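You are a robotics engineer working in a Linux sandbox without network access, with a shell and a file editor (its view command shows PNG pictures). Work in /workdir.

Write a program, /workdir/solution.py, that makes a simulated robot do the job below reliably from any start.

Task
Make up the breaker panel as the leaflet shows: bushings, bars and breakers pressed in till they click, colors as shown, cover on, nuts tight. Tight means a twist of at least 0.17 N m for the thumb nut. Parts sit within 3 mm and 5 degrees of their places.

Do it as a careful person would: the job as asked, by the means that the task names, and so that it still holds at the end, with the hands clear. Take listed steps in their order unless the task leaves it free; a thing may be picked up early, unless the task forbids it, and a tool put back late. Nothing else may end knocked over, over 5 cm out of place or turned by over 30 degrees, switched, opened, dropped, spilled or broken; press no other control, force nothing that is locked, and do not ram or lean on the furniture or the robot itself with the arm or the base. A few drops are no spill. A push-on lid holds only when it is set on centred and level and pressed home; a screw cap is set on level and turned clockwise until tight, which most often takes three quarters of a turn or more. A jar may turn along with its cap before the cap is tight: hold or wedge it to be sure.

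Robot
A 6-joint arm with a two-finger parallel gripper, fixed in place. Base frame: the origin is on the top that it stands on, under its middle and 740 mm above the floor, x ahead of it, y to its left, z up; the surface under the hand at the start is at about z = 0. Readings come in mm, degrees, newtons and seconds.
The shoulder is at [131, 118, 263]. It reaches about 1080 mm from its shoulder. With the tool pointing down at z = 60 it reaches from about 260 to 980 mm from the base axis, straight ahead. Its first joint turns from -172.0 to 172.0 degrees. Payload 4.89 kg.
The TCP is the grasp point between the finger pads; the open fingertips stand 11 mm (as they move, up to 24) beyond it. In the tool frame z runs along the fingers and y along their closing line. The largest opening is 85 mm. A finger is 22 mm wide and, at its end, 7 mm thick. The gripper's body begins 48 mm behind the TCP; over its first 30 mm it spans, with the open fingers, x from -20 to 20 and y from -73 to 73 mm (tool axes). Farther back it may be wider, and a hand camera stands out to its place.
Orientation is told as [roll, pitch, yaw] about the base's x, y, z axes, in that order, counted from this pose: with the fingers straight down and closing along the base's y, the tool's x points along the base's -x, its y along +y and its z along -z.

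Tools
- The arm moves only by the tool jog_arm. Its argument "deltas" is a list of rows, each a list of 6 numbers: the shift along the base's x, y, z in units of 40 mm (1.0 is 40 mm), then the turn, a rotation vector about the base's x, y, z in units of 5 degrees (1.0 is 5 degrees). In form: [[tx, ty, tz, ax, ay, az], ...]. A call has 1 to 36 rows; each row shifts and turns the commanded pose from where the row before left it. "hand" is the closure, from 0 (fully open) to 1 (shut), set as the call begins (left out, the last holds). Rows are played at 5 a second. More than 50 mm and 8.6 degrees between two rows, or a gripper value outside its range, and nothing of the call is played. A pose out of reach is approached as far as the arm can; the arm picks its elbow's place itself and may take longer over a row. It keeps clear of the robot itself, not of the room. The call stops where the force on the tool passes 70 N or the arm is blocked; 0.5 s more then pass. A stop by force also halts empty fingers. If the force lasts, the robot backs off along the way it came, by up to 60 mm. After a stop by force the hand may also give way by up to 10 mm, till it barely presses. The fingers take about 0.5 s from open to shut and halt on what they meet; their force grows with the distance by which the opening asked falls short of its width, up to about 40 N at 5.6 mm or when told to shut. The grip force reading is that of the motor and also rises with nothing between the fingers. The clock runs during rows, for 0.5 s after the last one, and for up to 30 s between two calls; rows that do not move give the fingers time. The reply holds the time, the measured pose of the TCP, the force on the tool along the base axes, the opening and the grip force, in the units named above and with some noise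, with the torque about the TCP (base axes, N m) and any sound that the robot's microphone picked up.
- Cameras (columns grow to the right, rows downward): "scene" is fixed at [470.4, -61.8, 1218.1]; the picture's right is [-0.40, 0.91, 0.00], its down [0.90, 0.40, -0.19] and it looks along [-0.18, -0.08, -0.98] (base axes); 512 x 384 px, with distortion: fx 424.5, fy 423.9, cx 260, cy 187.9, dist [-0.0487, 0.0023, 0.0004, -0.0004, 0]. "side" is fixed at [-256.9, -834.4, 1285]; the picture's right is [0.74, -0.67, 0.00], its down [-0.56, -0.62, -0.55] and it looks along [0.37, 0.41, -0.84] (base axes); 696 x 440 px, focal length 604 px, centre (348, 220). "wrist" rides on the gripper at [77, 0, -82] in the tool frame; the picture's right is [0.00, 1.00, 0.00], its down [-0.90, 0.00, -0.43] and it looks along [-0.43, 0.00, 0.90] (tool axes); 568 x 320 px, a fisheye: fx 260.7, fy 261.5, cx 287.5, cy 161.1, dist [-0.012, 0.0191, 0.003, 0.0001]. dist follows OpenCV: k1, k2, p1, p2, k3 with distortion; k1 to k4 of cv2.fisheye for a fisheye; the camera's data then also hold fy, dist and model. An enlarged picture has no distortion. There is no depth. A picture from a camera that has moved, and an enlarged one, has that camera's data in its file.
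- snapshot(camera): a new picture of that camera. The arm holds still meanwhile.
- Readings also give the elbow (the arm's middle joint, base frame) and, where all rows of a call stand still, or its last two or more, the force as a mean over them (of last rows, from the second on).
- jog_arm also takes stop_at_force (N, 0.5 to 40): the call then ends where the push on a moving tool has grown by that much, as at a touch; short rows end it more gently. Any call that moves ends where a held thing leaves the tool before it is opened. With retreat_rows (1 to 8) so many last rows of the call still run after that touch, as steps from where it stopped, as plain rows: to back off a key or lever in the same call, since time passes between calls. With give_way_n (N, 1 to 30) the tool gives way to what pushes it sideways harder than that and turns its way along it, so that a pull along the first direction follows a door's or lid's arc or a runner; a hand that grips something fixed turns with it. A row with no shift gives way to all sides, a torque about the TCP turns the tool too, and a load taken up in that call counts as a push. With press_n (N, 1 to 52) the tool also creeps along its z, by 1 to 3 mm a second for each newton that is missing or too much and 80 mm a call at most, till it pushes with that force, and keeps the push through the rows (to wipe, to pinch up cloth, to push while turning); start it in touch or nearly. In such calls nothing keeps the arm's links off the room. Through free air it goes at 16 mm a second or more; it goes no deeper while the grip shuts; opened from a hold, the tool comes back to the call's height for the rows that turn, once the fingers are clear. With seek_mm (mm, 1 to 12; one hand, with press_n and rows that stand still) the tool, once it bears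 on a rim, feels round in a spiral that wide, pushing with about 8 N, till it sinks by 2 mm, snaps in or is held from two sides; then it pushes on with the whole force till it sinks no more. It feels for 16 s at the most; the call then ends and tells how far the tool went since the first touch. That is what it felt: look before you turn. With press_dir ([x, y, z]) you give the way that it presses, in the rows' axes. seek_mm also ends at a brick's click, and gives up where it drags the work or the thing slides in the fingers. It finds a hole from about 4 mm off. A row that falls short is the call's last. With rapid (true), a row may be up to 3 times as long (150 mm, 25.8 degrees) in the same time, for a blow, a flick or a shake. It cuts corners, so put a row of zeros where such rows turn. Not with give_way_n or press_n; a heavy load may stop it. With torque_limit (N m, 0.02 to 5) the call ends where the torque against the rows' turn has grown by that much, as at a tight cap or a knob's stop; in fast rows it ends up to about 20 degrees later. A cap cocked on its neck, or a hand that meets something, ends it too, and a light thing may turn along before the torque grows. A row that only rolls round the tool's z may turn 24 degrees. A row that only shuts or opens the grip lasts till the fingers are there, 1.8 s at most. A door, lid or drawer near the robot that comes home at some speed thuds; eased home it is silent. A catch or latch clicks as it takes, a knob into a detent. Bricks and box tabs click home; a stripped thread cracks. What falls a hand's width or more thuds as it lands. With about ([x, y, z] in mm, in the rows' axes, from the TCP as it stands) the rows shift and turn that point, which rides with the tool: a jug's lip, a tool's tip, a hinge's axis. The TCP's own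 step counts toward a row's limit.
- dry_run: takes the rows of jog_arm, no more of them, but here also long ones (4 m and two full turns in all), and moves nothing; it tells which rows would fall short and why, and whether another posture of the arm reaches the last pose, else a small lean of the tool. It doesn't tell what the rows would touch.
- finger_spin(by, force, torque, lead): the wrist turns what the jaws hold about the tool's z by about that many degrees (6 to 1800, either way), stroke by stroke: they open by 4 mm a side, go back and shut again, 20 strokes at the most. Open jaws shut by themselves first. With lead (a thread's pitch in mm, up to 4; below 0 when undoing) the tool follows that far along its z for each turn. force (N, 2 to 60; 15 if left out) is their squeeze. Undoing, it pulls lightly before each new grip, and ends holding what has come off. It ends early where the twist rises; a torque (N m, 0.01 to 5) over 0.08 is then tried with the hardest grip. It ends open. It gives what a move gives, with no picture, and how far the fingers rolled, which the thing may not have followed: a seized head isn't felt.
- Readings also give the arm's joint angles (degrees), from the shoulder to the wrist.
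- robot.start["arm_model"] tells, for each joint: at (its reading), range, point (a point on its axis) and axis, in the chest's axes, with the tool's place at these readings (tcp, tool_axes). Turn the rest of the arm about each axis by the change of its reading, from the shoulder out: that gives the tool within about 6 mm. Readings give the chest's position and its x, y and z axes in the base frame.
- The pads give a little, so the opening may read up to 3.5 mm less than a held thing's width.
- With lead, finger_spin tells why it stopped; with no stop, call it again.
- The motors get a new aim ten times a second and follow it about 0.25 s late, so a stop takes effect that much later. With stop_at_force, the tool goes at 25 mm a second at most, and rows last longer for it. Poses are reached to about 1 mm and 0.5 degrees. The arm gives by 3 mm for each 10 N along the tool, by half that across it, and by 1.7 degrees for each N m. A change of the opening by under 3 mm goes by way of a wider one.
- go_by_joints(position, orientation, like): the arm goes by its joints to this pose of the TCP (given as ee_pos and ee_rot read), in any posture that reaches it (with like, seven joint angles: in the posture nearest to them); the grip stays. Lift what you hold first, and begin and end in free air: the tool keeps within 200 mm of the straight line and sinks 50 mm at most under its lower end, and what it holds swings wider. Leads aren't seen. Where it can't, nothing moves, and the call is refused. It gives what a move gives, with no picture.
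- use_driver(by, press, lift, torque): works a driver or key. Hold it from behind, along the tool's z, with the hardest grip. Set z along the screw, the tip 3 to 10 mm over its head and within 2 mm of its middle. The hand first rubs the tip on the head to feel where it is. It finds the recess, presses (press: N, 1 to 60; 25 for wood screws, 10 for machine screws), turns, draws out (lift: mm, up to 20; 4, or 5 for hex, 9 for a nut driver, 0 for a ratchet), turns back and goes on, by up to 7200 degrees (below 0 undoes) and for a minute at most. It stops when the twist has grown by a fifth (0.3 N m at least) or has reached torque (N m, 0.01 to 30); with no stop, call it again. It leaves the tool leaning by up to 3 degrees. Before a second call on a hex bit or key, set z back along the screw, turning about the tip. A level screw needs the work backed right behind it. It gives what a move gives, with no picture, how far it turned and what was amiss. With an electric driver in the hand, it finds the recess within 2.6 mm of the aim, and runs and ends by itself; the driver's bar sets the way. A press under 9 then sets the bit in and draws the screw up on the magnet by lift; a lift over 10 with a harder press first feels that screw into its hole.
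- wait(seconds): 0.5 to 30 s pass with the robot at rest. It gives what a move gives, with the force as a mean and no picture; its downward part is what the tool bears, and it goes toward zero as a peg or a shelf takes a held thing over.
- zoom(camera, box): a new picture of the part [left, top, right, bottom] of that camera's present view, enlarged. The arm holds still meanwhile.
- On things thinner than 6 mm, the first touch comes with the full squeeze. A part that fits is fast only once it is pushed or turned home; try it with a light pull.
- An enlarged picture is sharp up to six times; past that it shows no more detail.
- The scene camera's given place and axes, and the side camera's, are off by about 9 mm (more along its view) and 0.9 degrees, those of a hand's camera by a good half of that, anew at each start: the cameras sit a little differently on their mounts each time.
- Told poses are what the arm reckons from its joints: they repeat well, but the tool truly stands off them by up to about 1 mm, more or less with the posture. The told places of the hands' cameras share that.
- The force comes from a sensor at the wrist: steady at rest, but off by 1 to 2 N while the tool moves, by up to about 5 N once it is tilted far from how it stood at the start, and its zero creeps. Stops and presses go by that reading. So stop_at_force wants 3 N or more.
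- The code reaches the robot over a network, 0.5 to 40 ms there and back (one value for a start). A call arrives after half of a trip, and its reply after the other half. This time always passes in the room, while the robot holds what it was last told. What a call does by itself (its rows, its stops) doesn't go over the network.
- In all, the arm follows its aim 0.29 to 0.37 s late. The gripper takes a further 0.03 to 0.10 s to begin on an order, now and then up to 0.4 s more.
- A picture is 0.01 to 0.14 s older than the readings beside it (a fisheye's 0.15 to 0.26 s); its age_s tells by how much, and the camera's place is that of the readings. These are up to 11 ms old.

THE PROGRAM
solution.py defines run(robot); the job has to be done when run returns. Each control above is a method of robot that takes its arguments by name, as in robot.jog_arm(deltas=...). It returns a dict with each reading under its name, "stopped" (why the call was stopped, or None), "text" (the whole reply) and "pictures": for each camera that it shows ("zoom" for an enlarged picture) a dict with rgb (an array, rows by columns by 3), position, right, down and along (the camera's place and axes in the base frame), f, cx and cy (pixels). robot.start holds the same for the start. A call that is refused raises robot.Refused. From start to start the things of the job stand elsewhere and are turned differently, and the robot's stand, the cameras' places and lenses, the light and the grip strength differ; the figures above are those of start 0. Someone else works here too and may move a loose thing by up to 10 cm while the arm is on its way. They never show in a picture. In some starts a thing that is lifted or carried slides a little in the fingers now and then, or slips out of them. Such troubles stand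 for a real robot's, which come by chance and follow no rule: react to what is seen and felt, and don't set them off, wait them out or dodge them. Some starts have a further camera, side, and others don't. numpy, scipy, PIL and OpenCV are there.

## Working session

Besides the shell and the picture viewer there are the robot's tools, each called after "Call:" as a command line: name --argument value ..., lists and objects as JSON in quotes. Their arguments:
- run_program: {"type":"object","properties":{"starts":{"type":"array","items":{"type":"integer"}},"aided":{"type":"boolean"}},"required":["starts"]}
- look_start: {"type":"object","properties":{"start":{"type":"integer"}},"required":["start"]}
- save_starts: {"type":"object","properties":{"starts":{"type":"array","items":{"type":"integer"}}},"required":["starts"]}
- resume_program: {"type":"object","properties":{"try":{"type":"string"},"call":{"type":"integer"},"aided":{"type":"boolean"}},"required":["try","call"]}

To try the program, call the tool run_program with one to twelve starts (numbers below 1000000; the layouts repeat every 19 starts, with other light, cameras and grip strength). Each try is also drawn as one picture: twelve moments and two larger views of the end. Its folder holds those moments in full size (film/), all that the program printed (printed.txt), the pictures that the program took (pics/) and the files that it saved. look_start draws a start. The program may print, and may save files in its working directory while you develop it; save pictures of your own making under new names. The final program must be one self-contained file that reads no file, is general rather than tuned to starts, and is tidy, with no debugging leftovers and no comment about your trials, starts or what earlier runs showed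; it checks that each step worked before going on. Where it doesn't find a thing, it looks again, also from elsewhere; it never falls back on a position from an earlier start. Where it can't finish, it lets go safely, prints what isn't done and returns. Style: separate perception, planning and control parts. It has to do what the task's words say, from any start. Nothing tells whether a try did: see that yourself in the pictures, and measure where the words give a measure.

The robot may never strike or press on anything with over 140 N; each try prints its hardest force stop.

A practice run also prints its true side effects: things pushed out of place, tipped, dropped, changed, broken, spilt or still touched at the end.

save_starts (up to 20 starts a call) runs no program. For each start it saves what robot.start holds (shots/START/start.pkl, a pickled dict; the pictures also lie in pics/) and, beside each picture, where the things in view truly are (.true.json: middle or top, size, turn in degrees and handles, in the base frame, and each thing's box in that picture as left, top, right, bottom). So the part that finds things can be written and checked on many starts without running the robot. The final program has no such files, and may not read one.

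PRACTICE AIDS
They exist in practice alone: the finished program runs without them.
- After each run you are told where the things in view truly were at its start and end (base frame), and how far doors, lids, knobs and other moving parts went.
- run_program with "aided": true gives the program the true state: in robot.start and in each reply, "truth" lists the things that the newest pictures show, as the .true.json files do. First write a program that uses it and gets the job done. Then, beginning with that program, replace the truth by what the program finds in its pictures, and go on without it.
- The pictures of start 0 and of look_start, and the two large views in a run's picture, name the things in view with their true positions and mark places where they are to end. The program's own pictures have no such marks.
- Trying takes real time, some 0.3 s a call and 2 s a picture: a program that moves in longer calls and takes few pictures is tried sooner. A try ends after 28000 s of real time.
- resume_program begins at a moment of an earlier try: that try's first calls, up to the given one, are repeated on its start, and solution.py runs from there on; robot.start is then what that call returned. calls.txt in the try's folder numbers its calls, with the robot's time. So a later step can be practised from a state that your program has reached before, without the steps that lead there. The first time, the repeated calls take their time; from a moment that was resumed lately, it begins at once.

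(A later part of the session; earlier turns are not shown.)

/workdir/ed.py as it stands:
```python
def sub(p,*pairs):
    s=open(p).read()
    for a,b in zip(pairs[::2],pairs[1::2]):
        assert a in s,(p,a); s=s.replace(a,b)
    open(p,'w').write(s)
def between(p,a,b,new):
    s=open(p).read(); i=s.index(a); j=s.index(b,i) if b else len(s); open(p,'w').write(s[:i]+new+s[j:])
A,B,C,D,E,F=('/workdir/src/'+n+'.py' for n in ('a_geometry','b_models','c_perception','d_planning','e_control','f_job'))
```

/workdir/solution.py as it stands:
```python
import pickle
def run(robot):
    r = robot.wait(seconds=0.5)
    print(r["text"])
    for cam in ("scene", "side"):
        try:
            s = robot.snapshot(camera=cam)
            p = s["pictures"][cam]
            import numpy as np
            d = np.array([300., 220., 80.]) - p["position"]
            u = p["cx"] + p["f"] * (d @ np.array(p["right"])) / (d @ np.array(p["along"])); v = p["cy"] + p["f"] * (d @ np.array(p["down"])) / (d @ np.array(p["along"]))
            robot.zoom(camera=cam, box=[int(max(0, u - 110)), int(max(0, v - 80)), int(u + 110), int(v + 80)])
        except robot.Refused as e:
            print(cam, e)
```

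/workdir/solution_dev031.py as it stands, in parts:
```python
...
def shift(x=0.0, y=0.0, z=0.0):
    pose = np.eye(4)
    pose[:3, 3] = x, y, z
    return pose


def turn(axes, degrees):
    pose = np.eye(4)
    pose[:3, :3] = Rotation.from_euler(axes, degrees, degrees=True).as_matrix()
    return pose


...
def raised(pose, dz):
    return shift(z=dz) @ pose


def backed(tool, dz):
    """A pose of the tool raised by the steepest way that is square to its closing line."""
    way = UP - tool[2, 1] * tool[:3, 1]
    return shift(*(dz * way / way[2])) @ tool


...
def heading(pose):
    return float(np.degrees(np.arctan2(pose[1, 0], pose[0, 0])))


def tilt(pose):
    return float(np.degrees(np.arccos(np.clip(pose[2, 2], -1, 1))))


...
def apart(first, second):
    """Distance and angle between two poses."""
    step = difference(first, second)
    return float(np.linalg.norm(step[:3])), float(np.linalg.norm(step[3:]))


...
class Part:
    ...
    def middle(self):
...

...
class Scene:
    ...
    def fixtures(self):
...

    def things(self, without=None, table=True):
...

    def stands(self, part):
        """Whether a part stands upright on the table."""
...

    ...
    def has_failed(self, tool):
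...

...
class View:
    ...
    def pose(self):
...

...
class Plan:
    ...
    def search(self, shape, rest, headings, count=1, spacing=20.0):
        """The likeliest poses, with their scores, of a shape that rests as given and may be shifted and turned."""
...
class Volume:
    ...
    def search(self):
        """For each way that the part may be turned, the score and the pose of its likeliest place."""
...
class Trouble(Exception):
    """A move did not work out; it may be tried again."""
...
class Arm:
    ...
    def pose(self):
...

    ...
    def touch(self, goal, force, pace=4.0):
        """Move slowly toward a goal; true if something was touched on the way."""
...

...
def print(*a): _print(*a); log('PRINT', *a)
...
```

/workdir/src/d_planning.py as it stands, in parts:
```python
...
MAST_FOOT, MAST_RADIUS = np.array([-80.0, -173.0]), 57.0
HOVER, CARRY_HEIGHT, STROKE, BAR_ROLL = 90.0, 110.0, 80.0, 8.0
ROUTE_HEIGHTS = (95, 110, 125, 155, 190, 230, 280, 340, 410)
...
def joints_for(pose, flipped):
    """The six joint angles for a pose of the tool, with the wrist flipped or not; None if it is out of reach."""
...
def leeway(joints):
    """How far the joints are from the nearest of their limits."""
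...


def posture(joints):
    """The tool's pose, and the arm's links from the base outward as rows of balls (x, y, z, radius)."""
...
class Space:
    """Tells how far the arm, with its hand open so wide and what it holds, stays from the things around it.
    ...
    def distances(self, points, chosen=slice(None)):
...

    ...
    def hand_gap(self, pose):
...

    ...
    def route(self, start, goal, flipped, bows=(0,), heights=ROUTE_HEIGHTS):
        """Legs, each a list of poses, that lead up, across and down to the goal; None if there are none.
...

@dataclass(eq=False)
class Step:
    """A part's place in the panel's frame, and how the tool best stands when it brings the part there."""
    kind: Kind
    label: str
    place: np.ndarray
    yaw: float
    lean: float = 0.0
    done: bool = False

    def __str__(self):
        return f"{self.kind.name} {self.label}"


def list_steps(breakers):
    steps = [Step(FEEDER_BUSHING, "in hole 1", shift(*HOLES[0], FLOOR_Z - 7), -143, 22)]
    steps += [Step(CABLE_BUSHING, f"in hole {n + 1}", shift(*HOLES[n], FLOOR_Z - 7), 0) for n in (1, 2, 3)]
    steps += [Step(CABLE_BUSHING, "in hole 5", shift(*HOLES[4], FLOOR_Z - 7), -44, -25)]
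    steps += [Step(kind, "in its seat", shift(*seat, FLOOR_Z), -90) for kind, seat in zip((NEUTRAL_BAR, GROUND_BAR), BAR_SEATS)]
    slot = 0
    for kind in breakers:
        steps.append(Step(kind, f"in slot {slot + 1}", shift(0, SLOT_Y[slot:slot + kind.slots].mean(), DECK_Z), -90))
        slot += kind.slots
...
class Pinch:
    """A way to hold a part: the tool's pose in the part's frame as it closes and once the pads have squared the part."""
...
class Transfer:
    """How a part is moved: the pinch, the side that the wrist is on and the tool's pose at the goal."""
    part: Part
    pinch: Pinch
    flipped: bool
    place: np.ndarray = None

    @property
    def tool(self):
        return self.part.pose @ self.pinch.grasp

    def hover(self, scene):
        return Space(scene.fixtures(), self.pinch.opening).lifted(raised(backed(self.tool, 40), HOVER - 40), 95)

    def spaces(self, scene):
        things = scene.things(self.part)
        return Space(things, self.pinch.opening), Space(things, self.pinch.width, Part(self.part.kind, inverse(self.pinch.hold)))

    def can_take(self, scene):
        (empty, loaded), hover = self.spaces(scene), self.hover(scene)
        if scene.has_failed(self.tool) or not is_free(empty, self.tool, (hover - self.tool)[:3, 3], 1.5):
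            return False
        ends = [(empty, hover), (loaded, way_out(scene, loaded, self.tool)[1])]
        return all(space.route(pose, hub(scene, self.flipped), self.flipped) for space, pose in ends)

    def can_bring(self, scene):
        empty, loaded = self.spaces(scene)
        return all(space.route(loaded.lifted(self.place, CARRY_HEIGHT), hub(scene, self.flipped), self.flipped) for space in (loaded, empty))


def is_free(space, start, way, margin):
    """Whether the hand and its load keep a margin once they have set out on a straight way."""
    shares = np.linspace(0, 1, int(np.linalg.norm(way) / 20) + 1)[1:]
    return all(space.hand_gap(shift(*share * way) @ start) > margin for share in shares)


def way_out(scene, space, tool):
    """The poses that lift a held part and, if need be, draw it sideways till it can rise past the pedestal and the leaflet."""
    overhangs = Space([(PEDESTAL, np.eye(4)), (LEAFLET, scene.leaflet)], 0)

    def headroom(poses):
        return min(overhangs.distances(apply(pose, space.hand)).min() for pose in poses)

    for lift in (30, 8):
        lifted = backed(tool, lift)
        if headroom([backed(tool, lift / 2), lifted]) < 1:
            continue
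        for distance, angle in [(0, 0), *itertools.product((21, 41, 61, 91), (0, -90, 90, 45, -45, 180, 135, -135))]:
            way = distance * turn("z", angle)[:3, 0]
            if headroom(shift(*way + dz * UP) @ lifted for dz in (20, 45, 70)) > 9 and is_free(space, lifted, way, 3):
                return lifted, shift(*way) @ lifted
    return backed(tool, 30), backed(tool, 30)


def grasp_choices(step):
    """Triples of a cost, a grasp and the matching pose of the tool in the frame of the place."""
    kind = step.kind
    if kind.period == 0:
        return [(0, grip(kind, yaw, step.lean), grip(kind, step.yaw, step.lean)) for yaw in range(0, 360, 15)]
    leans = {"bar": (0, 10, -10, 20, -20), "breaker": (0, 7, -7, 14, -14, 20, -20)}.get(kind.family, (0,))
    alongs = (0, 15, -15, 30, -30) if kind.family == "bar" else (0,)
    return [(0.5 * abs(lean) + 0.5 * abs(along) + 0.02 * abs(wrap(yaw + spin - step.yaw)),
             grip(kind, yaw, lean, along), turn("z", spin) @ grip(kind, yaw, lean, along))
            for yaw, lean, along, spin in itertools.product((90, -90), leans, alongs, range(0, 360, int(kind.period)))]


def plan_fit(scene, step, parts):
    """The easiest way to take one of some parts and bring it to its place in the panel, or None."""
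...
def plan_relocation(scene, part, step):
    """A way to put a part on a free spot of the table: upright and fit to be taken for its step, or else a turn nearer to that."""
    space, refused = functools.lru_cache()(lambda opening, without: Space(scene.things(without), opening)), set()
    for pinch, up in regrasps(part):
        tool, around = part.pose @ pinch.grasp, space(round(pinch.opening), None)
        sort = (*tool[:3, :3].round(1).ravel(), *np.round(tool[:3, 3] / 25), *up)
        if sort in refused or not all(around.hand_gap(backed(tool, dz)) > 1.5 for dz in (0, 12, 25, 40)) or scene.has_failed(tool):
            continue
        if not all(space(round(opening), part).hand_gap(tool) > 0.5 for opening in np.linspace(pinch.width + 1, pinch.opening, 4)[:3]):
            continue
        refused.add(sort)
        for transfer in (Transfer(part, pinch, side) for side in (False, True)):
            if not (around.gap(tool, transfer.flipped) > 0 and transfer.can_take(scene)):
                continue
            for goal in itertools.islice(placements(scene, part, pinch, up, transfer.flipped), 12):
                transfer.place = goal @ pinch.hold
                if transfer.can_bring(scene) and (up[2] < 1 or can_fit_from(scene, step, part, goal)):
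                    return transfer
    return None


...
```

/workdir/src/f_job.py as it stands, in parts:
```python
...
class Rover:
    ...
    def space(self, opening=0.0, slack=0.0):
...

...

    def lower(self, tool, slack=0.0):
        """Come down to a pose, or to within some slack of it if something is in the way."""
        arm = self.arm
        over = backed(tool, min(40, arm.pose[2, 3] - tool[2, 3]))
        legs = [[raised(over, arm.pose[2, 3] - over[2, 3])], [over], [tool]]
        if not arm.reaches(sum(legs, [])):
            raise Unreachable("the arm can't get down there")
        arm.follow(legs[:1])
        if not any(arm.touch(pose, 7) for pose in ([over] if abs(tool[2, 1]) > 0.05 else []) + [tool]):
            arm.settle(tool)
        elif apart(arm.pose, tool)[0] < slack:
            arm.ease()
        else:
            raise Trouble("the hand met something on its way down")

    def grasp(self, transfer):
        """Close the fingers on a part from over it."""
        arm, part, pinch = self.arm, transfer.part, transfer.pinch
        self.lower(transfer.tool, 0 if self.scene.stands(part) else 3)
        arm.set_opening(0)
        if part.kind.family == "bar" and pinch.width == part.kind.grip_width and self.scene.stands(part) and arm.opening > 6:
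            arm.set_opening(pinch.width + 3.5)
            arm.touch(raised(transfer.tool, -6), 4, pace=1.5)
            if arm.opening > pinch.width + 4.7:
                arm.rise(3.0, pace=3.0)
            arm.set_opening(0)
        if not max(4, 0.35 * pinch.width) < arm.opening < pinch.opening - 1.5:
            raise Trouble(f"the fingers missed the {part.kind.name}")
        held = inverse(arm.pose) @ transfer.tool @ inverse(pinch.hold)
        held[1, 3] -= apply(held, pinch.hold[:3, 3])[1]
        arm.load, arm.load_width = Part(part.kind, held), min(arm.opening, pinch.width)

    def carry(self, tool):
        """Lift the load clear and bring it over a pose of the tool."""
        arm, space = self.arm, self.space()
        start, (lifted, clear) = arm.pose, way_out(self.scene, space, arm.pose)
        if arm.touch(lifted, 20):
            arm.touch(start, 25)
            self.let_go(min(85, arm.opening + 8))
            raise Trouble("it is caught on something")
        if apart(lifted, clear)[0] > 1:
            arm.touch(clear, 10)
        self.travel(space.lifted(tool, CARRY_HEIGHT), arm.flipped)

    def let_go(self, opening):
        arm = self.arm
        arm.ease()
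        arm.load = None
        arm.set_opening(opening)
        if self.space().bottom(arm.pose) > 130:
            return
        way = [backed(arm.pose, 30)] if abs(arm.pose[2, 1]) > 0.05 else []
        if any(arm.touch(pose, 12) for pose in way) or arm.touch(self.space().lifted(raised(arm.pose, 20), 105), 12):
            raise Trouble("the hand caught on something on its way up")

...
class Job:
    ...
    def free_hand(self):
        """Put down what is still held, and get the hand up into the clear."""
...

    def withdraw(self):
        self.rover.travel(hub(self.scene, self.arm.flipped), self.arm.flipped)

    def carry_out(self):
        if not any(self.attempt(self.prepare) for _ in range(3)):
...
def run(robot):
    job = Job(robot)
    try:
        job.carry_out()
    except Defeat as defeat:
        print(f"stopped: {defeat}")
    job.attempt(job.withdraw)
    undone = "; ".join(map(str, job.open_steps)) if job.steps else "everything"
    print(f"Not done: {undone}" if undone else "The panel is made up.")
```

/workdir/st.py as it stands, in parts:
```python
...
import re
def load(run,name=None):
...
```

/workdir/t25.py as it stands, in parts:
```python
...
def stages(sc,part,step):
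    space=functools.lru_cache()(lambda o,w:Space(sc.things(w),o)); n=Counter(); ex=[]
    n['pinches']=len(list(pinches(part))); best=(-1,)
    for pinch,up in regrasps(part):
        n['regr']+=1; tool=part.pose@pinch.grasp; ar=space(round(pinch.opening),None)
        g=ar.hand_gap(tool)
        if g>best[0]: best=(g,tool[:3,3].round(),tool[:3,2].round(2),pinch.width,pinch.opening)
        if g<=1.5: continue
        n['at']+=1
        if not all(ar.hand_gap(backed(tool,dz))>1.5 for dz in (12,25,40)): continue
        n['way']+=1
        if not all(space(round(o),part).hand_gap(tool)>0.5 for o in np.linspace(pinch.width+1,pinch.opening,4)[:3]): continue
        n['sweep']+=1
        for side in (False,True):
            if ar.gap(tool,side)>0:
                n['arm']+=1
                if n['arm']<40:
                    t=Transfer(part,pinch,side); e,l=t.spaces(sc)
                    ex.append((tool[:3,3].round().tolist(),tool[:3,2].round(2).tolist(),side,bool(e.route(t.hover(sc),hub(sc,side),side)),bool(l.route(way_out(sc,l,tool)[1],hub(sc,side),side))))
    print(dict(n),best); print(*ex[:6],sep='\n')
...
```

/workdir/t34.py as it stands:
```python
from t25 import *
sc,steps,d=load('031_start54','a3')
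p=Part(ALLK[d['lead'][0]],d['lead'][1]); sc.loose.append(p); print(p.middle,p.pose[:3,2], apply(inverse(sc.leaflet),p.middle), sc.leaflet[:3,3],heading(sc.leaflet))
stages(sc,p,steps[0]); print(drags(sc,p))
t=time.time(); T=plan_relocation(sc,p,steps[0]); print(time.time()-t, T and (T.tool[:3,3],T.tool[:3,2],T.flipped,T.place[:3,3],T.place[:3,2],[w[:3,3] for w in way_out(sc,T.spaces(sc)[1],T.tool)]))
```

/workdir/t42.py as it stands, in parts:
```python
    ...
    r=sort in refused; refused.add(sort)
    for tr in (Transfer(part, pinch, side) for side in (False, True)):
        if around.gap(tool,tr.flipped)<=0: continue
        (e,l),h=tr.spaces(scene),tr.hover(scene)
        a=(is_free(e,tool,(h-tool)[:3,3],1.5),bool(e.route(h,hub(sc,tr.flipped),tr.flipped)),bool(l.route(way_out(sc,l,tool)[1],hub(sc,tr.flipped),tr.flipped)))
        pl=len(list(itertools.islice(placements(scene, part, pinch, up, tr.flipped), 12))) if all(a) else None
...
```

```bash
cd /workdir && cat > p2.py <<'E'
from ed import *
sub(D,'''    """How a part is moved: the pinch, the side that the wrist is on and the tool's pose at the goal."""''',
'''    """How a part is moved: the pinch, the wrist's side, the tool's pose at the goal and how far it comes in along its axis."""''',
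'''    place: np.ndarray = None

''','''    place: np.ndarray = None
    run_in: float = RUN_IN

''','raised(backed(self.tool, 40), HOVER - 40), 95)','raised(backed(self.tool, self.run_in), HOVER - RUN_IN), 95)',
'HOVER, CARRY_HEIGHT, STROKE, BAR_ROLL = 90.0, 110.0, 80.0, 8.0','HOVER, RUN_IN, CARRY_HEIGHT, STROKE, BAR_ROLL = 90.0, 40.0, 110.0, 80.0, 8.0',
'''        (empty, loaded), hover = self.spaces(scene), self.hover(scene)
        if scene.has_failed(self.tool) or not is_free(empty, self.tool, (hover - self.tool)[:3, 3], 1.5):
            return False
''','''        (empty, loaded), over, hover = self.spaces(scene), backed(self.tool, self.run_in), self.hover(scene)
        if scene.has_failed(self.tool) or not (is_free(empty, self.tool, over, 1.5) and is_free(empty, over, hover, 1.5)):
            return False
''','''def is_free(space, start, way, margin):
    """Whether the hand and its load keep a margin once they have set out on a straight way."""
    shares = np.linspace(0, 1, int(np.linalg.norm(way) / 20) + 1)[1:]
    return all(space.hand_gap(shift(*share * way) @ start) > margin for share in shares)
''','''def is_free(space, start, end, margin):
    """Whether the hand and its load keep a margin once they have set out on a straight way."""
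    return all(space.hand_gap(pose) > margin for pose in np.linspace(start, end, int(apart(start, end)[0] / 19) + 1)[1:])
''','''    overhangs = Space([(PEDESTAL, np.eye(4)), (LEAFLET, scene.leaflet)], 0)
''','''    overhangs = Space([(shape, pose) for shape, pose in scene.fixtures() if shape is not PANEL], 0)
''','''        for distance, angle in [(0, 0), *itertools.product((21, 41, 61, 91), (0, -90, 90, 45, -45, 180, 135, -135))]:
            way = distance * turn("z", angle)[:3, 0]
            if headroom(shift(*way + dz * UP) @ lifted for dz in (20, 45, 70)) > 9 and is_free(space, lifted, way, 3):
                return lifted, shift(*way) @ lifted
''','''        for distance, angle in [(0, 0), *itertools.product((20, 40, 60, 90), (0, -90, 90, 45, -45, 180, 135, -135))]:
            clear = shift(*distance * turn("z", angle)[:3, 0]) @ lifted
            if headroom(raised(clear, dz) for dz in (20, 45, 70)) > 9 and is_free(space, lifted, clear, 3):
                return lifted, clear
''','''    """The poses that lift a held part and, if need be, draw it sideways till it can rise past the pedestal and the leaflet."""''',
'''    """The poses that lift the hand and, if need be, draw it sideways till it can rise past the pedestal and the leaflet."""''',
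'''        for transfer in (Transfer(part, pinch, side) for side in (False, True)):
''','''        for transfer in (Transfer(part, pinch, side, run_in=run_in) for run_in in (RUN_IN, 100) for side in (False, True)):
''')
sub(F,'''    def lower(self, tool, slack=0.0):''','''    def lower(self, tool, slack=0.0, run_in=RUN_IN):''',
'backed(tool, min(40, arm.pose','backed(tool, min(run_in, arm.pose',
'''([over] if abs(tool[2, 1]) > 0.05 else []) + [tool]):''','''[over] * (is_rolled(tool) or run_in > RUN_IN) + [tool]):''',
'0 if self.scene.stands(part) else 3)','0 if self.scene.stands(part) else 3, transfer.run_in)',
'''        way = [backed(arm.pose, 30)] if abs(arm.pose[2, 1]) > 0.05 else []
''','''        lifted, clear = way_out(self.scene, self.space(), arm.pose)
        way = [lifted, clear] if apart(lifted, clear)[0] > 1 else [lifted] * is_rolled(lifted)
''')
sub(D,'''def is_free(space,''','''def is_rolled(tool):
    """Whether the fingers' closing line slopes, so that they can't pass a part straight up or down."""
    return bool(abs(tool[2, 1]) > 0.05)


def is_free(space,''')
E
python p2.py && python t34.py | tail -1; cat > t43.py <<'E'
# normal plans before/after: every step of several saved first states
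from st import *
from multiprocessing import Pool
def one(run):
    f=sorted(glob.glob(f'runs/{run}/state_a*.pkl'),key=lambda f:int(re.search(r'state_a(\d+)',f)[1]))[0]
    sc,steps,d=load(run,re.search(r'state_(a\d+)',f)[1]); out=[]
    for st in steps:
        parts=[p for p in sc.loose if p.kind is st.kind]
        T=plan_fit(sc,st,parts) if parts else None
        if T is None: out.append('NONE'); 
        else:
            o=''
            if 'way_out' in globals():
                a,b=way_out(sc,T.spaces(sc)[1],T.tool); o+='!take' if apart(a,b)[0]>1 else ''
                a,b=way_out(sc,Space(sc.things(),st.kind.grip_width+10),T.place); o+='!place' if apart(a,b)[0]>1 else ''
            out.append(f'{T.tool[0,3]:.0f},{T.tool[1,3]:.0f},{heading(T.tool):.0f},{tilt(T.tool):.0f},{int(T.flipped)}'+o)
        if parts: sc.loose.remove(T.part if T else parts[0])
        sc.fitted.append(Part(st.kind,sc.panel@st.place))
    return run+' '+' '.join(out)
if __name__=='__main__':
    runs=sorted({f.split('/')[1] for f in glob.glob('runs/03[01]_start*/state_a1.pkl')})[-19:]
    with Pool(2) as P: print('\n'.join(P.map(one,runs,1)))
E
export OMP_NUM_THREADS=1 OPENBLAS_NUM_THREADS=1; time python t43.py > new43.txt; mv src src_new; cp -r src_031 src; python t43.py > old43.txt; rm -r src; mv src_new src; python - <<'E'
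for a,b in zip(open('/workdir/old43.txt'),open('/workdir/new43.txt')):
    a,b=a.split(),b.split(); print(a[0],a.count('NONE'),b.count('NONE'),[(i,x,y) for i,(x,y) in enumerate(zip(a,b)) if x!=y])
E
```

```text
15.019540548324585 None
030_start44 0 0 [(12, '308,224,84,180,0', '308,224,84,180,0!take')]
030_start45 0 0 []
030_start46 0 0 [(12, '285,233,98,180,0', '285,233,98,180,0!take')]
030_start47 0 0 [(12, '297,212,87,180,0', '297,212,87,180,0!take')]
030_start48 1 1 [(12, '308,199,86,180,0', '308,199,86,180,0!take')]
030_start49 0 0 [(12, '282,218,99,180,0', '282,218,99,180,0!take')]
030_start50 0 0 [(12, '289,195,90,180,0', '289,195,90,180,0!take')]
031_start51 1 1 []
031_start52 0 0 []
031_start53 1 1 [(1, '553,253,30,158,1', '552,255,15,158,1'), (17, '311,199,84,180,0', '311,199,84,180,0!take')]
031_start54 0 1 [(18, '574,119,165,166,0', '572,117,135,166,0'), (19, '635,107,165,180,0', 'NONE')]
031_start55 0 0 []
031_start56 1 0 [(17, '282,220,81,180,0', '282,220,81,180,0!take'), (18, '569,206,180,166,0', '542,146,-105,166,0'), (19, 'NONE', '564,206,180,180,0')]
031_start57 0 0 [(1, '523,192,60,158,1', '520,195,30,158,1'), (17, '277,213,94,180,0', '277,213,94,180,0!take')]
031_start58 0 0 [(1, '505,198,45,158,1', '503,202,15,158,1'), (18, '550,127,165,166,0', '550,126,150,166,0')]
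031_start59 0 0 []
031_start60 0 0 [(1, '509,138,45,158,1', '507,147,-15,158,1')]
031_start61 2 2 [(1, '497,283,60,158,1', '495,285,45,158,1')]
031_start62 0 0 [(18, '551,142,165,166,0', '512,197,180,166,0'), (19, '506,197,180,180,0', '545,143,165,180,0')]
real	1m4.177s
user	2m1.292s
sys	0m1.133s
```

```bash
cd /workdir && grep -n NONE new43.txt | awk '{printf "%s",$1; for(i=2;i<=NF;i++) if($i=="NONE") printf " %d/%d",i-1,NF-1; print ""}'; cat > t44.py <<'E'
from st import *
sc,steps,d=load('031_start54','a1')
for st in steps[:-2]:
    sc.loose.remove([p for p in sc.loose if p.kind is st.kind][0]); sc.fitted.append(Part(st.kind,sc.panel@st.place))
print([p.middle for p in sc.loose],sc.leaflet[:3,3],heading(sc.leaflet))
for st in steps[-2:]:
  for part in sc.loose:
    T=plan_fit(sc,st,[part]); print(st,part.middle,T and (heading(T.tool),T.flipped))
st=steps[-1]; part=max(sc.loose,key=lambda p:p.middle[0]); sc.loose=[part]
space = Space(sc.things(part, table=False), st.kind.grip_width + 18)
for c,g,l in grasp_choices(st):
    for side in (False,True):
        tool=part.pose@g; j=joints_for(tool,side)
        if leeway(j)<0: continue
        t=Transfer(part,Pinch(g,g,st.kind.grip_width,st.kind.grip_width+18),side,sc.panel@st.place@l); _,links=posture(j)
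        per=[int((space.distances(L[:,:3])-L[:,3]).min()) for L in links[3:]]
        print(int(heading(tool)),side,per,int(space.hand_gap(tool)),t.can_take(sc))
E
python t44.py; sed -i 's/for tr in (Transfer(part, pinch, side) for side in (False, True)):/for tr in (Transfer(part, pinch, side,run_in=100) for side in (False,)):/; s/is_free(e,tool,(h-tool)\[:3,3\],1.5)/is_free(e,tool,backed(tool,100),1.5),is_free(e,backed(tool,100),h,1.5)/; s/k<45/k<25/' t42.py; python t42.py
```

```text
5:030_start48 14/14
8:031_start51 6/19
10:031_start53 19/19
11:031_start54 19/19
18:031_start61 6/19 19/19
[array([635.04, 107.19,   8.95]), array([567.97, 120.8 ,   8.95])] [ 465.93 -204.3     1.64] 0.8329422339597599
thumb nut on the left stud [635.04 107.19   8.95] (30.00000000000001, False)
thumb nut on the left stud [567.97 120.8    8.95] (135.0, False)
thumb nut on the right stud [635.04 107.19   8.95] None
thumb nut on the right stud [567.97 120.8    8.95] (165.00000000000003, False)
180 False [395, 220, 41, 38, 58, 58, 0] 60 True
-165 False [395, 220, 41, 38, 58, 58, 0] 57 True
-165 True [257, 92, 33, 65, 58, 58, 65] 57 False
-150 False [395, 220, 41, 38, 58, 58, 0] 33 True
-150 True [257, 92, 33, 65, 58, 58, 65] 33 False
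-135 False [395, 220, 41, 38, 58, 58, 0] 17 True
-135 True [257, 92, 33, 65, 58, 58, 65] 17 False
-120 False [395, 220, 41, 38, 58, 58, 0] 18 False
-120 True [257, 92, 33, 65, 58, 58, 65] 18 False
-105 False [395, 220, 41, 38, 58, 58, 0] 28 False
-105 True [257, 92, 33, 65, 58, 58, 65] 28 False
-90 False [395, 220, 41, 38, 58, 58, 0] 51 False
-90 True [257, 92, 33, 65, 58, 58, 65] 51 False
-75 False [395, 220, 41, 38, 58, 58, 0] 57 True
-75 True [257, 92, 33, 65, 58, 58, 65] 57 False
-60 False [395, 220, 41, 38, 58, 58, 0] 58 True
-60 True [257, 92, 33, 65, 58, 58, 65] 58 False
-45 False [395, 220, 41, 38, 58, 58, 0] 58 True
-45 True [257, 92, 33, 65, 58, 58, 65] 58 False
-29 False [395, 220, 41, 38, 58, 58, 0] 57 True
-29 True [257, 92, 33, 65, 58, 58, 65] 57 False
-15 False [395, 220, 41, 38, 58, 58, 0] 60 True
-15 True [257, 92, 33, 65, 58, 58, 65] 60 False
0 True [257, 92, 33, 65, 58, 58, 65] 60 False
15 False [395, 220, 41, 38, 58, 58, 0] 57 True
15 True [257, 92, 33, 65, 58, 58, 65] 57 False
30 False [395, 220, 41, 38, 58, 58, 0] 58 True
30 True [257, 92, 33, 65, 58, 58, 65] 58 False
45 False [395, 220, 41, 38, 58, 58, 0] 60 True
45 True [257, 92, 33, 65, 58, 58, 65] 60 False
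59 False [395, 220, 41, 38, 58, 58, 0] 60 True
59 True [257, 92, 33, 65, 58, 58, 65] 60 False
75 False [395, 220, 41, 38, 58, 58, 0] 60 True
75 True [257, 92, 33, 65, 58, 58, 65] 60 False
89 False [395, 220, 41, 38, 58, 58, 0] 60 True
89 True [257, 92, 33, 65, 58, 58, 65] 60 False
104 False [395, 220, 41, 38, 58, 58, 0] 57 True
104 True [257, 92, 33, 65, 58, 58, 65] 57 False
120 False [395, 220, 41, 38, 58, 58, 0] 58 True
120 True [257, 92, 33, 65, 58, 58, 65] 58 False
135 False [395, 220, 41, 38, 58, 58, 0] 58 True
135 True [257, 92, 33, 65, 58, 58, 65] 58 False
149 False [395, 220, 41, 38, 58, 58, 0] 57 True
149 True [257, 92, 33, 65, 58, 58, 65] 57 False
165 False [395, 220, 41, 38, 58, 58, 0] 60 True
165 True [257, 92, 33, 65, 58, 58, 65] 60 False
  [515.  22.  34.] [-0.18 -0.47 -0.87] 32.0 46 [-0.5  -0.87  0.  ] False (False, False, True, False) None 0.0
  [515.  22.  34.] [-0.18 -0.47 -0.87] 32.0 46 [-0.5  -0.87  0.  ] False (False, False, True, False) None 0.0
  [512.  24.  33.] [-0.03 -0.53 -0.85] 32.0 46 [-0.31 -0.95  0.  ] False (False, True, True, True) None 28.6
  [512.  24.  33.] [-0.03 -0.53 -0.85] 32.0 46 [-0.31 -0.95  0.  ] False (False, True, True, True) None 28.6
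  [516.  26.  36.] [-0.13 -0.32 -0.94] 32.0 46 [-0.5  -0.87  0.  ] False (False, False, True, True) None 0.2
  [516.  26.  36.] [-0.13 -0.32 -0.94] 32.0 46 [-0.5  -0.87  0.  ] False (False, False, True, True) None 0.2
R [516.  26.  34.] [-0.18 -0.47 -0.87] 32.0 46 [-0.5  -0.87  0.  ] False (False, False, True, True) None 0.0
R [516.  26.  34.] [-0.18 -0.47 -0.87] 32.0 46 [-0.5  -0.87  0.  ] False (False, False, True, True) None 0.0
  [512.  27.  36.] [ 0.04 -0.38 -0.92] 32.0 46 [-0.31 -0.95  0.  ] False (False, True, True, True) None 30.6
  [512.  27.  36.] [ 0.04 -0.38 -0.92] 32.0 46 [-0.31 -0.95  0.  ] False (False, True, True, True) None 30.6
  [513.  27.  34.] [-0.03 -0.53 -0.85] 32.0 46 [-0.31 -0.95  0.  ] False (False, True, True, True) None 29.0
  [513.  27.  34.] [-0.03 -0.53 -0.85] 32.0 46 [-0.31 -0.95  0.  ] False (False, True, True, True) None 29.0
R [514.  21.  37.] [-0.18 -0.47 -0.87] 32.0 46 [-0.5  -0.87  0.  ] False (False, False, True, True) None 0.0
R [514.  21.  37.] [-0.18 -0.47 -0.87] 32.0 46 [-0.5  -0.87  0.  ] False (False, False, True, True) None 0.0
  [515.  24.  34.] [-0.22 -0.6  -0.77] 32.0 46 [-0.5  -0.87  0.  ] False (False, False, True, True) None 1.2
R [515.  24.  37.] [-0.18 -0.47 -0.87] 32.0 46 [-0.5  -0.87  0.  ] False (False, False, True, True) None 0.0
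R [515.  24.  37.] [-0.18 -0.47 -0.87] 32.0 46 [-0.5  -0.87  0.  ] False (False, False, True, True) None 0.0
  [512.  25.  34.] [-0.1  -0.65 -0.75] 32.0 46 [-0.31 -0.95  0.  ] False (False, True, True, True) None 29.3
R [517.  29.  35.] [-0.18 -0.47 -0.87] 32.0 46 [-0.5  -0.87  0.  ] False (False, False, True, True) None 0.0
R [517.  29.  35.] [-0.18 -0.47 -0.87] 32.0 46 [-0.5  -0.87  0.  ] False (False, False, True, True) None 0.0
R [512.  26.  37.] [-0.03 -0.53 -0.85] 32.0 46 [-0.31 -0.95  0.  ] False (False, True, True, True) None 30.7
R [512.  26.  37.] [-0.03 -0.53 -0.85] 32.0 46 [-0.31 -0.95  0.  ] False (False, True, True, True) None 30.7
R [514.  30.  34.] [-0.03 -0.53 -0.85] 32.0 46 [-0.31 -0.95  0.  ] False (False, True, True, True) None 29.7
R [514.  30.  34.] [-0.03 -0.53 -0.85] 32.0 46 [-0.31 -0.95  0.  ] False (False, True, True, True) None 29.7
```

```bash
cd /workdir && cat > p3.py <<'E'
from ed import *
between(D,'@dataclass\nclass Transfer:','    def spaces(self','''@dataclass
class Transfer:
    """How a part is moved: the pinch, the side that the wrist is on and the tool's pose at the goal."""
    part: Part
    pinch: Pinch
    flipped: bool
    place: np.ndarray = None

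    @property
    def tool(self):
        return self.part.pose @ self.pinch.grasp

    def detour(self, scene):
        """The poses by which the open hand comes in under the pedestal or the leaflet; mostly none."""
        way = way_out(scene, Space(scene.things(self.part) + [(self.part.kind.shape, self.part.pose)], self.pinch.opening), self.tool)
        return way[::-1] if len(way) > 1 else []

    def hover(self, scene):
        over = (self.detour(scene) or [backed(self.tool, 40)])[0]
        return Space(scene.fixtures(), self.pinch.opening).lifted(raised(over, HOVER - 40), 95)

''')
between(D,'    def can_take(self, scene):','    def can_bring','''    def can_take(self, scene):
        (empty, loaded), hover = self.spaces(scene), self.hover(scene)
        if scene.has_failed(self.tool) or not is_free(empty, (self.detour(scene) or [self.tool])[0], hover, 1.5):
            return False
        ends = [(empty, hover), (loaded, way_out(scene, loaded, self.tool)[-1])]
        return all(space.route(pose, hub(scene, self.flipped), self.flipped) for space, pose in ends)

''')
between(D,'    for lift in (30, 8):\n','def grasp_choices','''    for lift in (30, 8):
        lifted = backed(tool, lift)
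        if headroom([backed(tool, lift / 2), lifted]) < 1:
            continue
        for distance, angle in [(0, 0), *itertools.product((20, 40, 60, 90), (0, -90, 90, 45, -45, 180, 135, -135))]:
            clear = shift(*distance * turn("z", angle)[:3, 0]) @ lifted
            if headroom(raised(clear, dz) for dz in (20, 45, 70)) > 9 and is_free(space, lifted, clear, 2):
                return [lifted, clear] if distance else [lifted]
    return [backed(tool, 30)]


''')
sub(D,'HOVER, RUN_IN, CARRY_HEIGHT, STROKE, BAR_ROLL = 90.0, 40.0, 110.0, 80.0, 8.0','HOVER, CARRY_HEIGHT, STROKE, BAR_ROLL = 90.0, 110.0, 80.0, 8.0',
'(Transfer(part, pinch, side, run_in=run_in) for run_in in (RUN_IN, 100) for side in (False, True))','(Transfer(part, pinch, side) for side in (False, True))',
'int(apart(start, end)[0] / 19) + 1','int(apart(start, end)[0] / 9.9) + 1')
sub(F,'''    def lower(self, tool, slack=0.0, run_in=RUN_IN):''','''    def lower(self, tool, slack=0.0):''','min(run_in, arm.pose','min(40, arm.pose',
'[over] * (is_rolled(tool) or run_in > RUN_IN) + [tool]','[over] * is_rolled(tool) + [tool]',
'''        self.lower(transfer.tool, 0 if self.scene.stands(part) else 3, transfer.run_in)
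''','''        if any(arm.touch(pose, 7) for pose in transfer.detour(self.scene)):
            raise Trouble("the hand met something on its way in")
        self.lower(transfer.tool, 0 if self.scene.stands(part) else 3)
''','''        lifted, clear = way_out(self.scene, self.space(), arm.pose)
        way = [lifted, clear] if apart(lifted, clear)[0] > 1 else [lifted] * is_rolled(lifted)
''','''        way = way_out(self.scene, self.space(), arm.pose)
        way = way if len(way) > 1 or is_rolled(arm.pose) else []
''','''        start, (lifted, clear) = arm.pose, way_out(self.scene, space, arm.pose)
''','''        start, (lifted, *aside) = arm.pose, way_out(self.scene, space, arm.pose)
''','''        if apart(lifted, clear)[0] > 1:
            arm.touch(clear, 10)
''','''        for pose in aside:
            arm.touch(pose, 10)
''')
sub('t25.py','way_out(sc,l,tool)[1]','way_out(sc,l,tool)[-1]')
sub('t34.py','T.tool)]))','T.tool)],[w[:3,3] for w in T.detour(sc)]))')
sub('t43.py',"a,b=way_out(sc,T.spaces(sc)[1],T.tool); o+='!take' if apart(a,b)[0]>1 else ''","w=way_out(sc,T.spaces(sc)[1],T.tool); o+='!take%s'%(w[1]-w[0])[:2,3].round().astype(int).tolist() if len(w)>1 else ''; o=o.replace(' ',''); o+='!in'*bool(T.detour(sc))",
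"a,b=way_out(sc,Space(sc.things(),st.kind.grip_width+10),T.place); o+='!place' if apart(a,b)[0]>1 else ''","o+='!place'*(len(way_out(sc,Space(sc.things(),st.kind.grip_width+10),T.place))>1)")
E
python p3.py && python t34.py | tail -1; export OMP_NUM_THREADS=1 OPENBLAS_NUM_THREADS=1; time python t43.py > new43.txt;  python - <<'E'
for a,b in zip(open('/workdir/old43.txt'),open('/workdir/new43.txt')):
    a,b=a.split(),b.split(); print(a[0],a.count('NONE'),b.count('NONE'),[(i,x,y) for i,(x,y) in enumerate(zip(a,b)) if x!=y])
E
```

```text
5.944064140319824 (array([511.62,  23.52,  33.32]), array([-0.03, -0.53, -0.85]), False, array([482.37, 296.68,  34.21]), array([-0.58,  0.26, -0.77]), [array([510.18,  24.08,  41.32]), array([510.18,  64.08,  41.32])], [array([506.21,  65.62,  63.32]), array([506.21,  25.62,  63.32])])
030_start44 0 0 [(12, '308,224,84,180,0', '308,224,84,180,0!take[20,0]')]
030_start45 0 0 []
030_start46 0 0 [(12, '285,233,98,180,0', '285,233,98,180,0!take[20,0]')]
030_start47 0 0 [(12, '297,212,87,180,0', '297,212,87,180,0!take[20,0]')]
030_start48 1 1 [(12, '308,199,86,180,0', '308,199,86,180,0!take[20,0]')]
030_start49 0 0 [(12, '282,218,99,180,0', '282,218,99,180,0!take[20,0]')]
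030_start50 0 0 [(12, '289,195,90,180,0', '289,195,90,180,0!take[20,0]')]
031_start51 1 1 []
031_start52 0 0 []
031_start53 1 1 [(1, '553,253,30,158,1', '552,255,15,158,1'), (17, '311,199,84,180,0', '311,199,84,180,0!take[20,0]')]
031_start54 0 1 [(18, '574,119,165,166,0', '572,117,135,166,0'), (19, '635,107,165,180,0', 'NONE')]
031_start55 0 0 []
031_start56 1 0 [(17, '282,220,81,180,0', '282,220,81,180,0!take[60,0]'), (18, '569,206,180,166,0', '542,146,-105,166,0'), (19, 'NONE', '564,206,180,180,0')]
031_start57 0 0 [(1, '523,192,60,158,1', '520,195,30,158,1'), (17, '277,213,94,180,0', '277,213,94,180,0!take[40,0]')]
031_start58 0 0 [(1, '505,198,45,158,1', '503,202,15,158,1'), (18, '550,127,165,166,0', '550,126,150,166,0')]
031_start59 0 0 []
031_start60 0 0 [(1, '509,138,45,158,1', '507,147,-15,158,1')]
031_start61 2 2 [(1, '497,283,60,158,1', '495,285,45,158,1')]
031_start62 0 0 [(18, '551,142,165,166,0', '512,197,180,166,0'), (19, '506,197,180,180,0', '545,143,165,180,0')]
real	0m58.392s
user	1m52.699s
sys	0m1.062s
```

```bash
cd /workdir && cat build.py; cat e10.py; sed -n 80,140p harness.py; grep -n "SAVED\|PRINT" runs/031_start54/log.txt | head
```

```text
"""build.py            -> final solution.py
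   build.py exp.py [state.pkl] -> dev solution.py"""
import sys,glob,pickle,base64
s=''.join(open(f).read() for f in sorted(glob.glob('/workdir/src/[a-g]_*.py')))
if len(sys.argv)>1:
    s+=open('/workdir/harness.py').read()
    if len(sys.argv)>2: s+='STATE = pickle.loads(%r)\n'%open(glob.glob(sys.argv[2])[0],'rb').read(); print('resume at',pickle.load(open(glob.glob(sys.argv[2])[0],'rb'))['call'])
    else: s+='STATE = None\n'
    s+='FISH = %r\n'%open('/workdir/runs/013_start7/fish.pkl','rb').read()
    s+=open(sys.argv[1]).read()
    s+='''
_run = run
def run(robot):
    try: _run(robot)
    except Exception as e: log(traceback.format_exc()); _print('EXC', repr(e)[:150], [(f.name, f.lineno) for f in traceback.extract_tb(e.__traceback__)[-3:]])
'''
compile(s,'solution.py','exec'); open('/workdir/solution.py','w').write(s)
import re
IDX = int((re.findall(r'start(\d+)', os.getcwd()) or [0])[0]); RNG = np.random.default_rng(IDX); CUR = {}
_follow = Arm.follow
def follow(self, legs, pace=45.0, **o):
    if self.load and pace == 32.0 and CUR.pop('drop', False):
        rows, here = [], self.pose
        for leg in legs:
            if max(apart(here, leg[-1])) > 0.2: rows += rows_along([here, *leg], pace) + [STILL]; here = leg[-1]
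        k = int(len(rows) * RNG.uniform(*SPAN)); self.jog(rows[:k]); self.check_load(); log('INDUCED')
        self.jog((rows[k:] + [STILL] * 2)[:2], hand=closure(self.opening + 6)); self.set_opening(0); raise Trouble('(dropped)')
    return _follow(self, legs, pace, **o)
Arm.follow = follow
_advance = Job.advance
def advance(self, step):
    CUR['n'] = CUR.get('n', 0) + 1; save(self, f"a{CUR['n']}")
    if time.time() - self.arm.robot.t0 > LIMIT: raise Defeat('DEV TIME LIMIT')
    return _advance(self, step)
Job.advance = advance
_complete = Job.complete
def complete(self, step):
    i = self.steps.index(step); log('STEP', i, step)
    if SKIP and not SKIP[IDX % len(SKIP)][0] <= i < SKIP[IDX % len(SKIP)][1]:
        step.done = True; return
    CUR['drop'] = RNG.random() < PDROP * (0.5 if i < 5 and not SKIP else 1)
    _complete(self, step)
Job.complete = complete
_init = Job.__init__
def init(self, robot):
    _init(self, Spy(robot))
    if STATE: restore(self, STATE); self.prepare = lambda: None; self.scene.failed = STATE['failed']
Job.__init__ = init
_print0 = _print
def _print(*a):
    CUR['p'] = CUR.get('p', 0) + 1
    if CUR['p'] <= 3 or not re.search('slipped|dropped|fingers missed', a[0]) and CUR.setdefault('q', []).append(1) is None and len(CUR['q']) < 7 or a[0].startswith(('Not', 'The', 'stop', 'EXC')): _print0(*[str(x)[:150] for x in a])
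SKIP, PDROP, LIMIT, SPAN = [], 0.12 * (IDX % 3 > 0), 3900, (0.35, 1.0)
55:SAVED a1 at call 65 real 177
71:PRINT feeder bushing in hole 1: the feeder bushing slipped out of the fingers
74:SAVED a2 at call 84 real 233
107:PRINT feeder bushing in hole 1: the feeder bushing can't be got hold of
110:SAVED a3 at call 121 real 379
141:PRINT feeder bushing in hole 1: the feeder bushing can't be got hold of
144:SAVED a4 at call 155 real 523
175:PRINT feeder bushing in hole 1: the feeder bushing can't be got hold of
178:SAVED a5 at call 189 real 653
209:PRINT feeder bushing in hole 1: the feeder bushing can't be got hold of
```

```bash
cd /workdir && python - <<'E'
from ed import *
sub(F,'''    def withdraw(self):
''','''    def withdraw(self):
        if self.arm.load:
            self.free_hand()
''','''    except Defeat as defeat:
        print(f"stopped: {defeat}")
''','''    except Exception as failure:
        print(f"stopped: {failure}")
''')
E
sed '$d' e10.py > e11.py; echo "SKIP, PDROP, LIMIT, SPAN = [(0, 1)], 0, 900, (0.35, 1.0)" >> e11.py; python build.py e11.py 'runs/031_start54/state_a2.pkl'
```

```text
resume at 84
```

Call:
resume_program --try "031_start54" --call 84

```text
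start 54: the program ran to its end; ended at 323 s after 104 calls; force stops 0; side effects: none; picture: runs/033_start54/film.png
truly, at the start (base frame, mm): panel cover middle [271.0, 215.0, 12.0], turned -83.0 degrees; feeder bushing middle [550.0, 276.0, 11.0], turned -118.0 degrees; cable bushing middle [501.0, 174.0, 11.0], turned -70.0 degrees; cable bushing middle [436.0, 154.0, 11.0], turned -79.0 degrees; cable bushing middle [486.0, 96.0, 11.0], turned -110.0 degrees; cable bushing middle [431.0, 99.0, 11.0], turned -85.0 degrees; neutral bar middle [176.0, -466.0, 11.0], turned -93.0 degrees; ground bar middle [83.0, -496.0, 11.0], turned -126.0 degrees; main breaker middle [404.0, -438.0, 37.0], turned -82.0 degrees; red breaker middle [444.0, -640.0, 37.0], turned -119.0 degrees; yellow breaker middle [273.0, -421.0, 37.0], turned -92.0 degrees; blue breaker middle [288.0, -679.0, 37.0], turned -106.0 degrees; white breaker middle [262.0, -521.0, 37.0], turned -89.0 degrees; yellow breaker middle [274.0, -591.0, 37.0], turned -65.0 degrees; green breaker middle [286.0, -469.0, 37.0], turned -89.0 degrees; blue breaker middle [432.0, -511.0, 37.0], turned -83.0 degrees
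truly, at the end (base frame, mm): panel cover middle [271.0, 215.0, 12.0], turned -83.0 degrees; feeder bushing middle [368.0, -75.0, 24.0], turned 52.0 degrees; cable bushing middle [501.0, 174.0, 11.0], turned -70.0 degrees; cable bushing middle [436.0, 154.0, 11.0], turned -79.0 degrees; cable bushing middle [486.0, 96.0, 11.0], turned -110.0 degrees; cable bushing middle [431.0, 99.0, 11.0], turned -85.0 degrees; neutral bar middle [176.0, -466.0, 11.0], turned -93.0 degrees; ground bar middle [83.0, -496.0, 11.0], turned -126.0 degrees; main breaker middle [404.0, -438.0, 37.0], turned -82.0 degrees; red breaker middle [444.0, -640.0, 37.0], turned -119.0 degrees; yellow breaker middle [273.0, -421.0, 37.0], turned -92.0 degrees; blue breaker middle [288.0, -679.0, 37.0], turned -106.0 degrees; white breaker middle [262.0, -521.0, 37.0], turned -89.0 degrees; yellow breaker middle [274.0, -591.0, 37.0], turned -65.0 degrees; green breaker middle [286.0, -469.0, 37.0], turned -89.0 degrees; blue breaker middle [432.0, -511.0, 37.0], turned -83.0 degrees
feeder bushing in hole 1: the feeder bushing slipped out of the fingers
The panel is made up.
```

```bash
cd /workdir && grep -c "leant" runs/033_start54/log.txt; cp -r src src_034 && python build.py && python -m pyflakes solution.py 2>&1 | head; grep -n -i "start[0-9 ]*[0-9]\|trial\|debug\|truth\|open(\|pickle\|earlier run" solution.py | head; awk 'length>150' solution.py | wc -l; head -40 solution.py
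```

```text
0
python3.13: No module named pyflakes
831:    def motion(trial):
832:        return frame @ nudge(trial) @ local
843:            def miss(trial):
844:                return ((view.project(apply(motion(trial), unmoved)) - pixels) * normals).sum(1) / view.pixels_per_mm
0
"""Assemble the kitchen breaker panel from its leaflet.

The parts of this file: geometry, models, perception, planning, control, the job.
Lengths are in mm, angles in degrees, forces in N; poses are 4 x 4 matrices in the base frame.
"""
import copy
import functools
import itertools
from collections import Counter
from dataclasses import dataclass, field, replace

import cv2
import numpy as np
from scipy.optimize import least_squares
from scipy.spatial import ConvexHull
from scipy.spatial.distance import cdist
from scipy.spatial.transform import Rotation, Slerp


# ======================================================================================
# Geometry
# ======================================================================================

TOOL_DOWN = np.diag([-1.0, 1.0, -1.0, 1.0])
UP = np.array([0.0, 0.0, 1.0])


def shift(x=0.0, y=0.0, z=0.0):
    pose = np.eye(4)
    pose[:3, 3] = x, y, z
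    return pose


def turn(axes, degrees):
    pose = np.eye(4)
    pose[:3, :3] = Rotation.from_euler(axes, degrees, degrees=True).as_matrix()
    return pose


def nudge(six):
```

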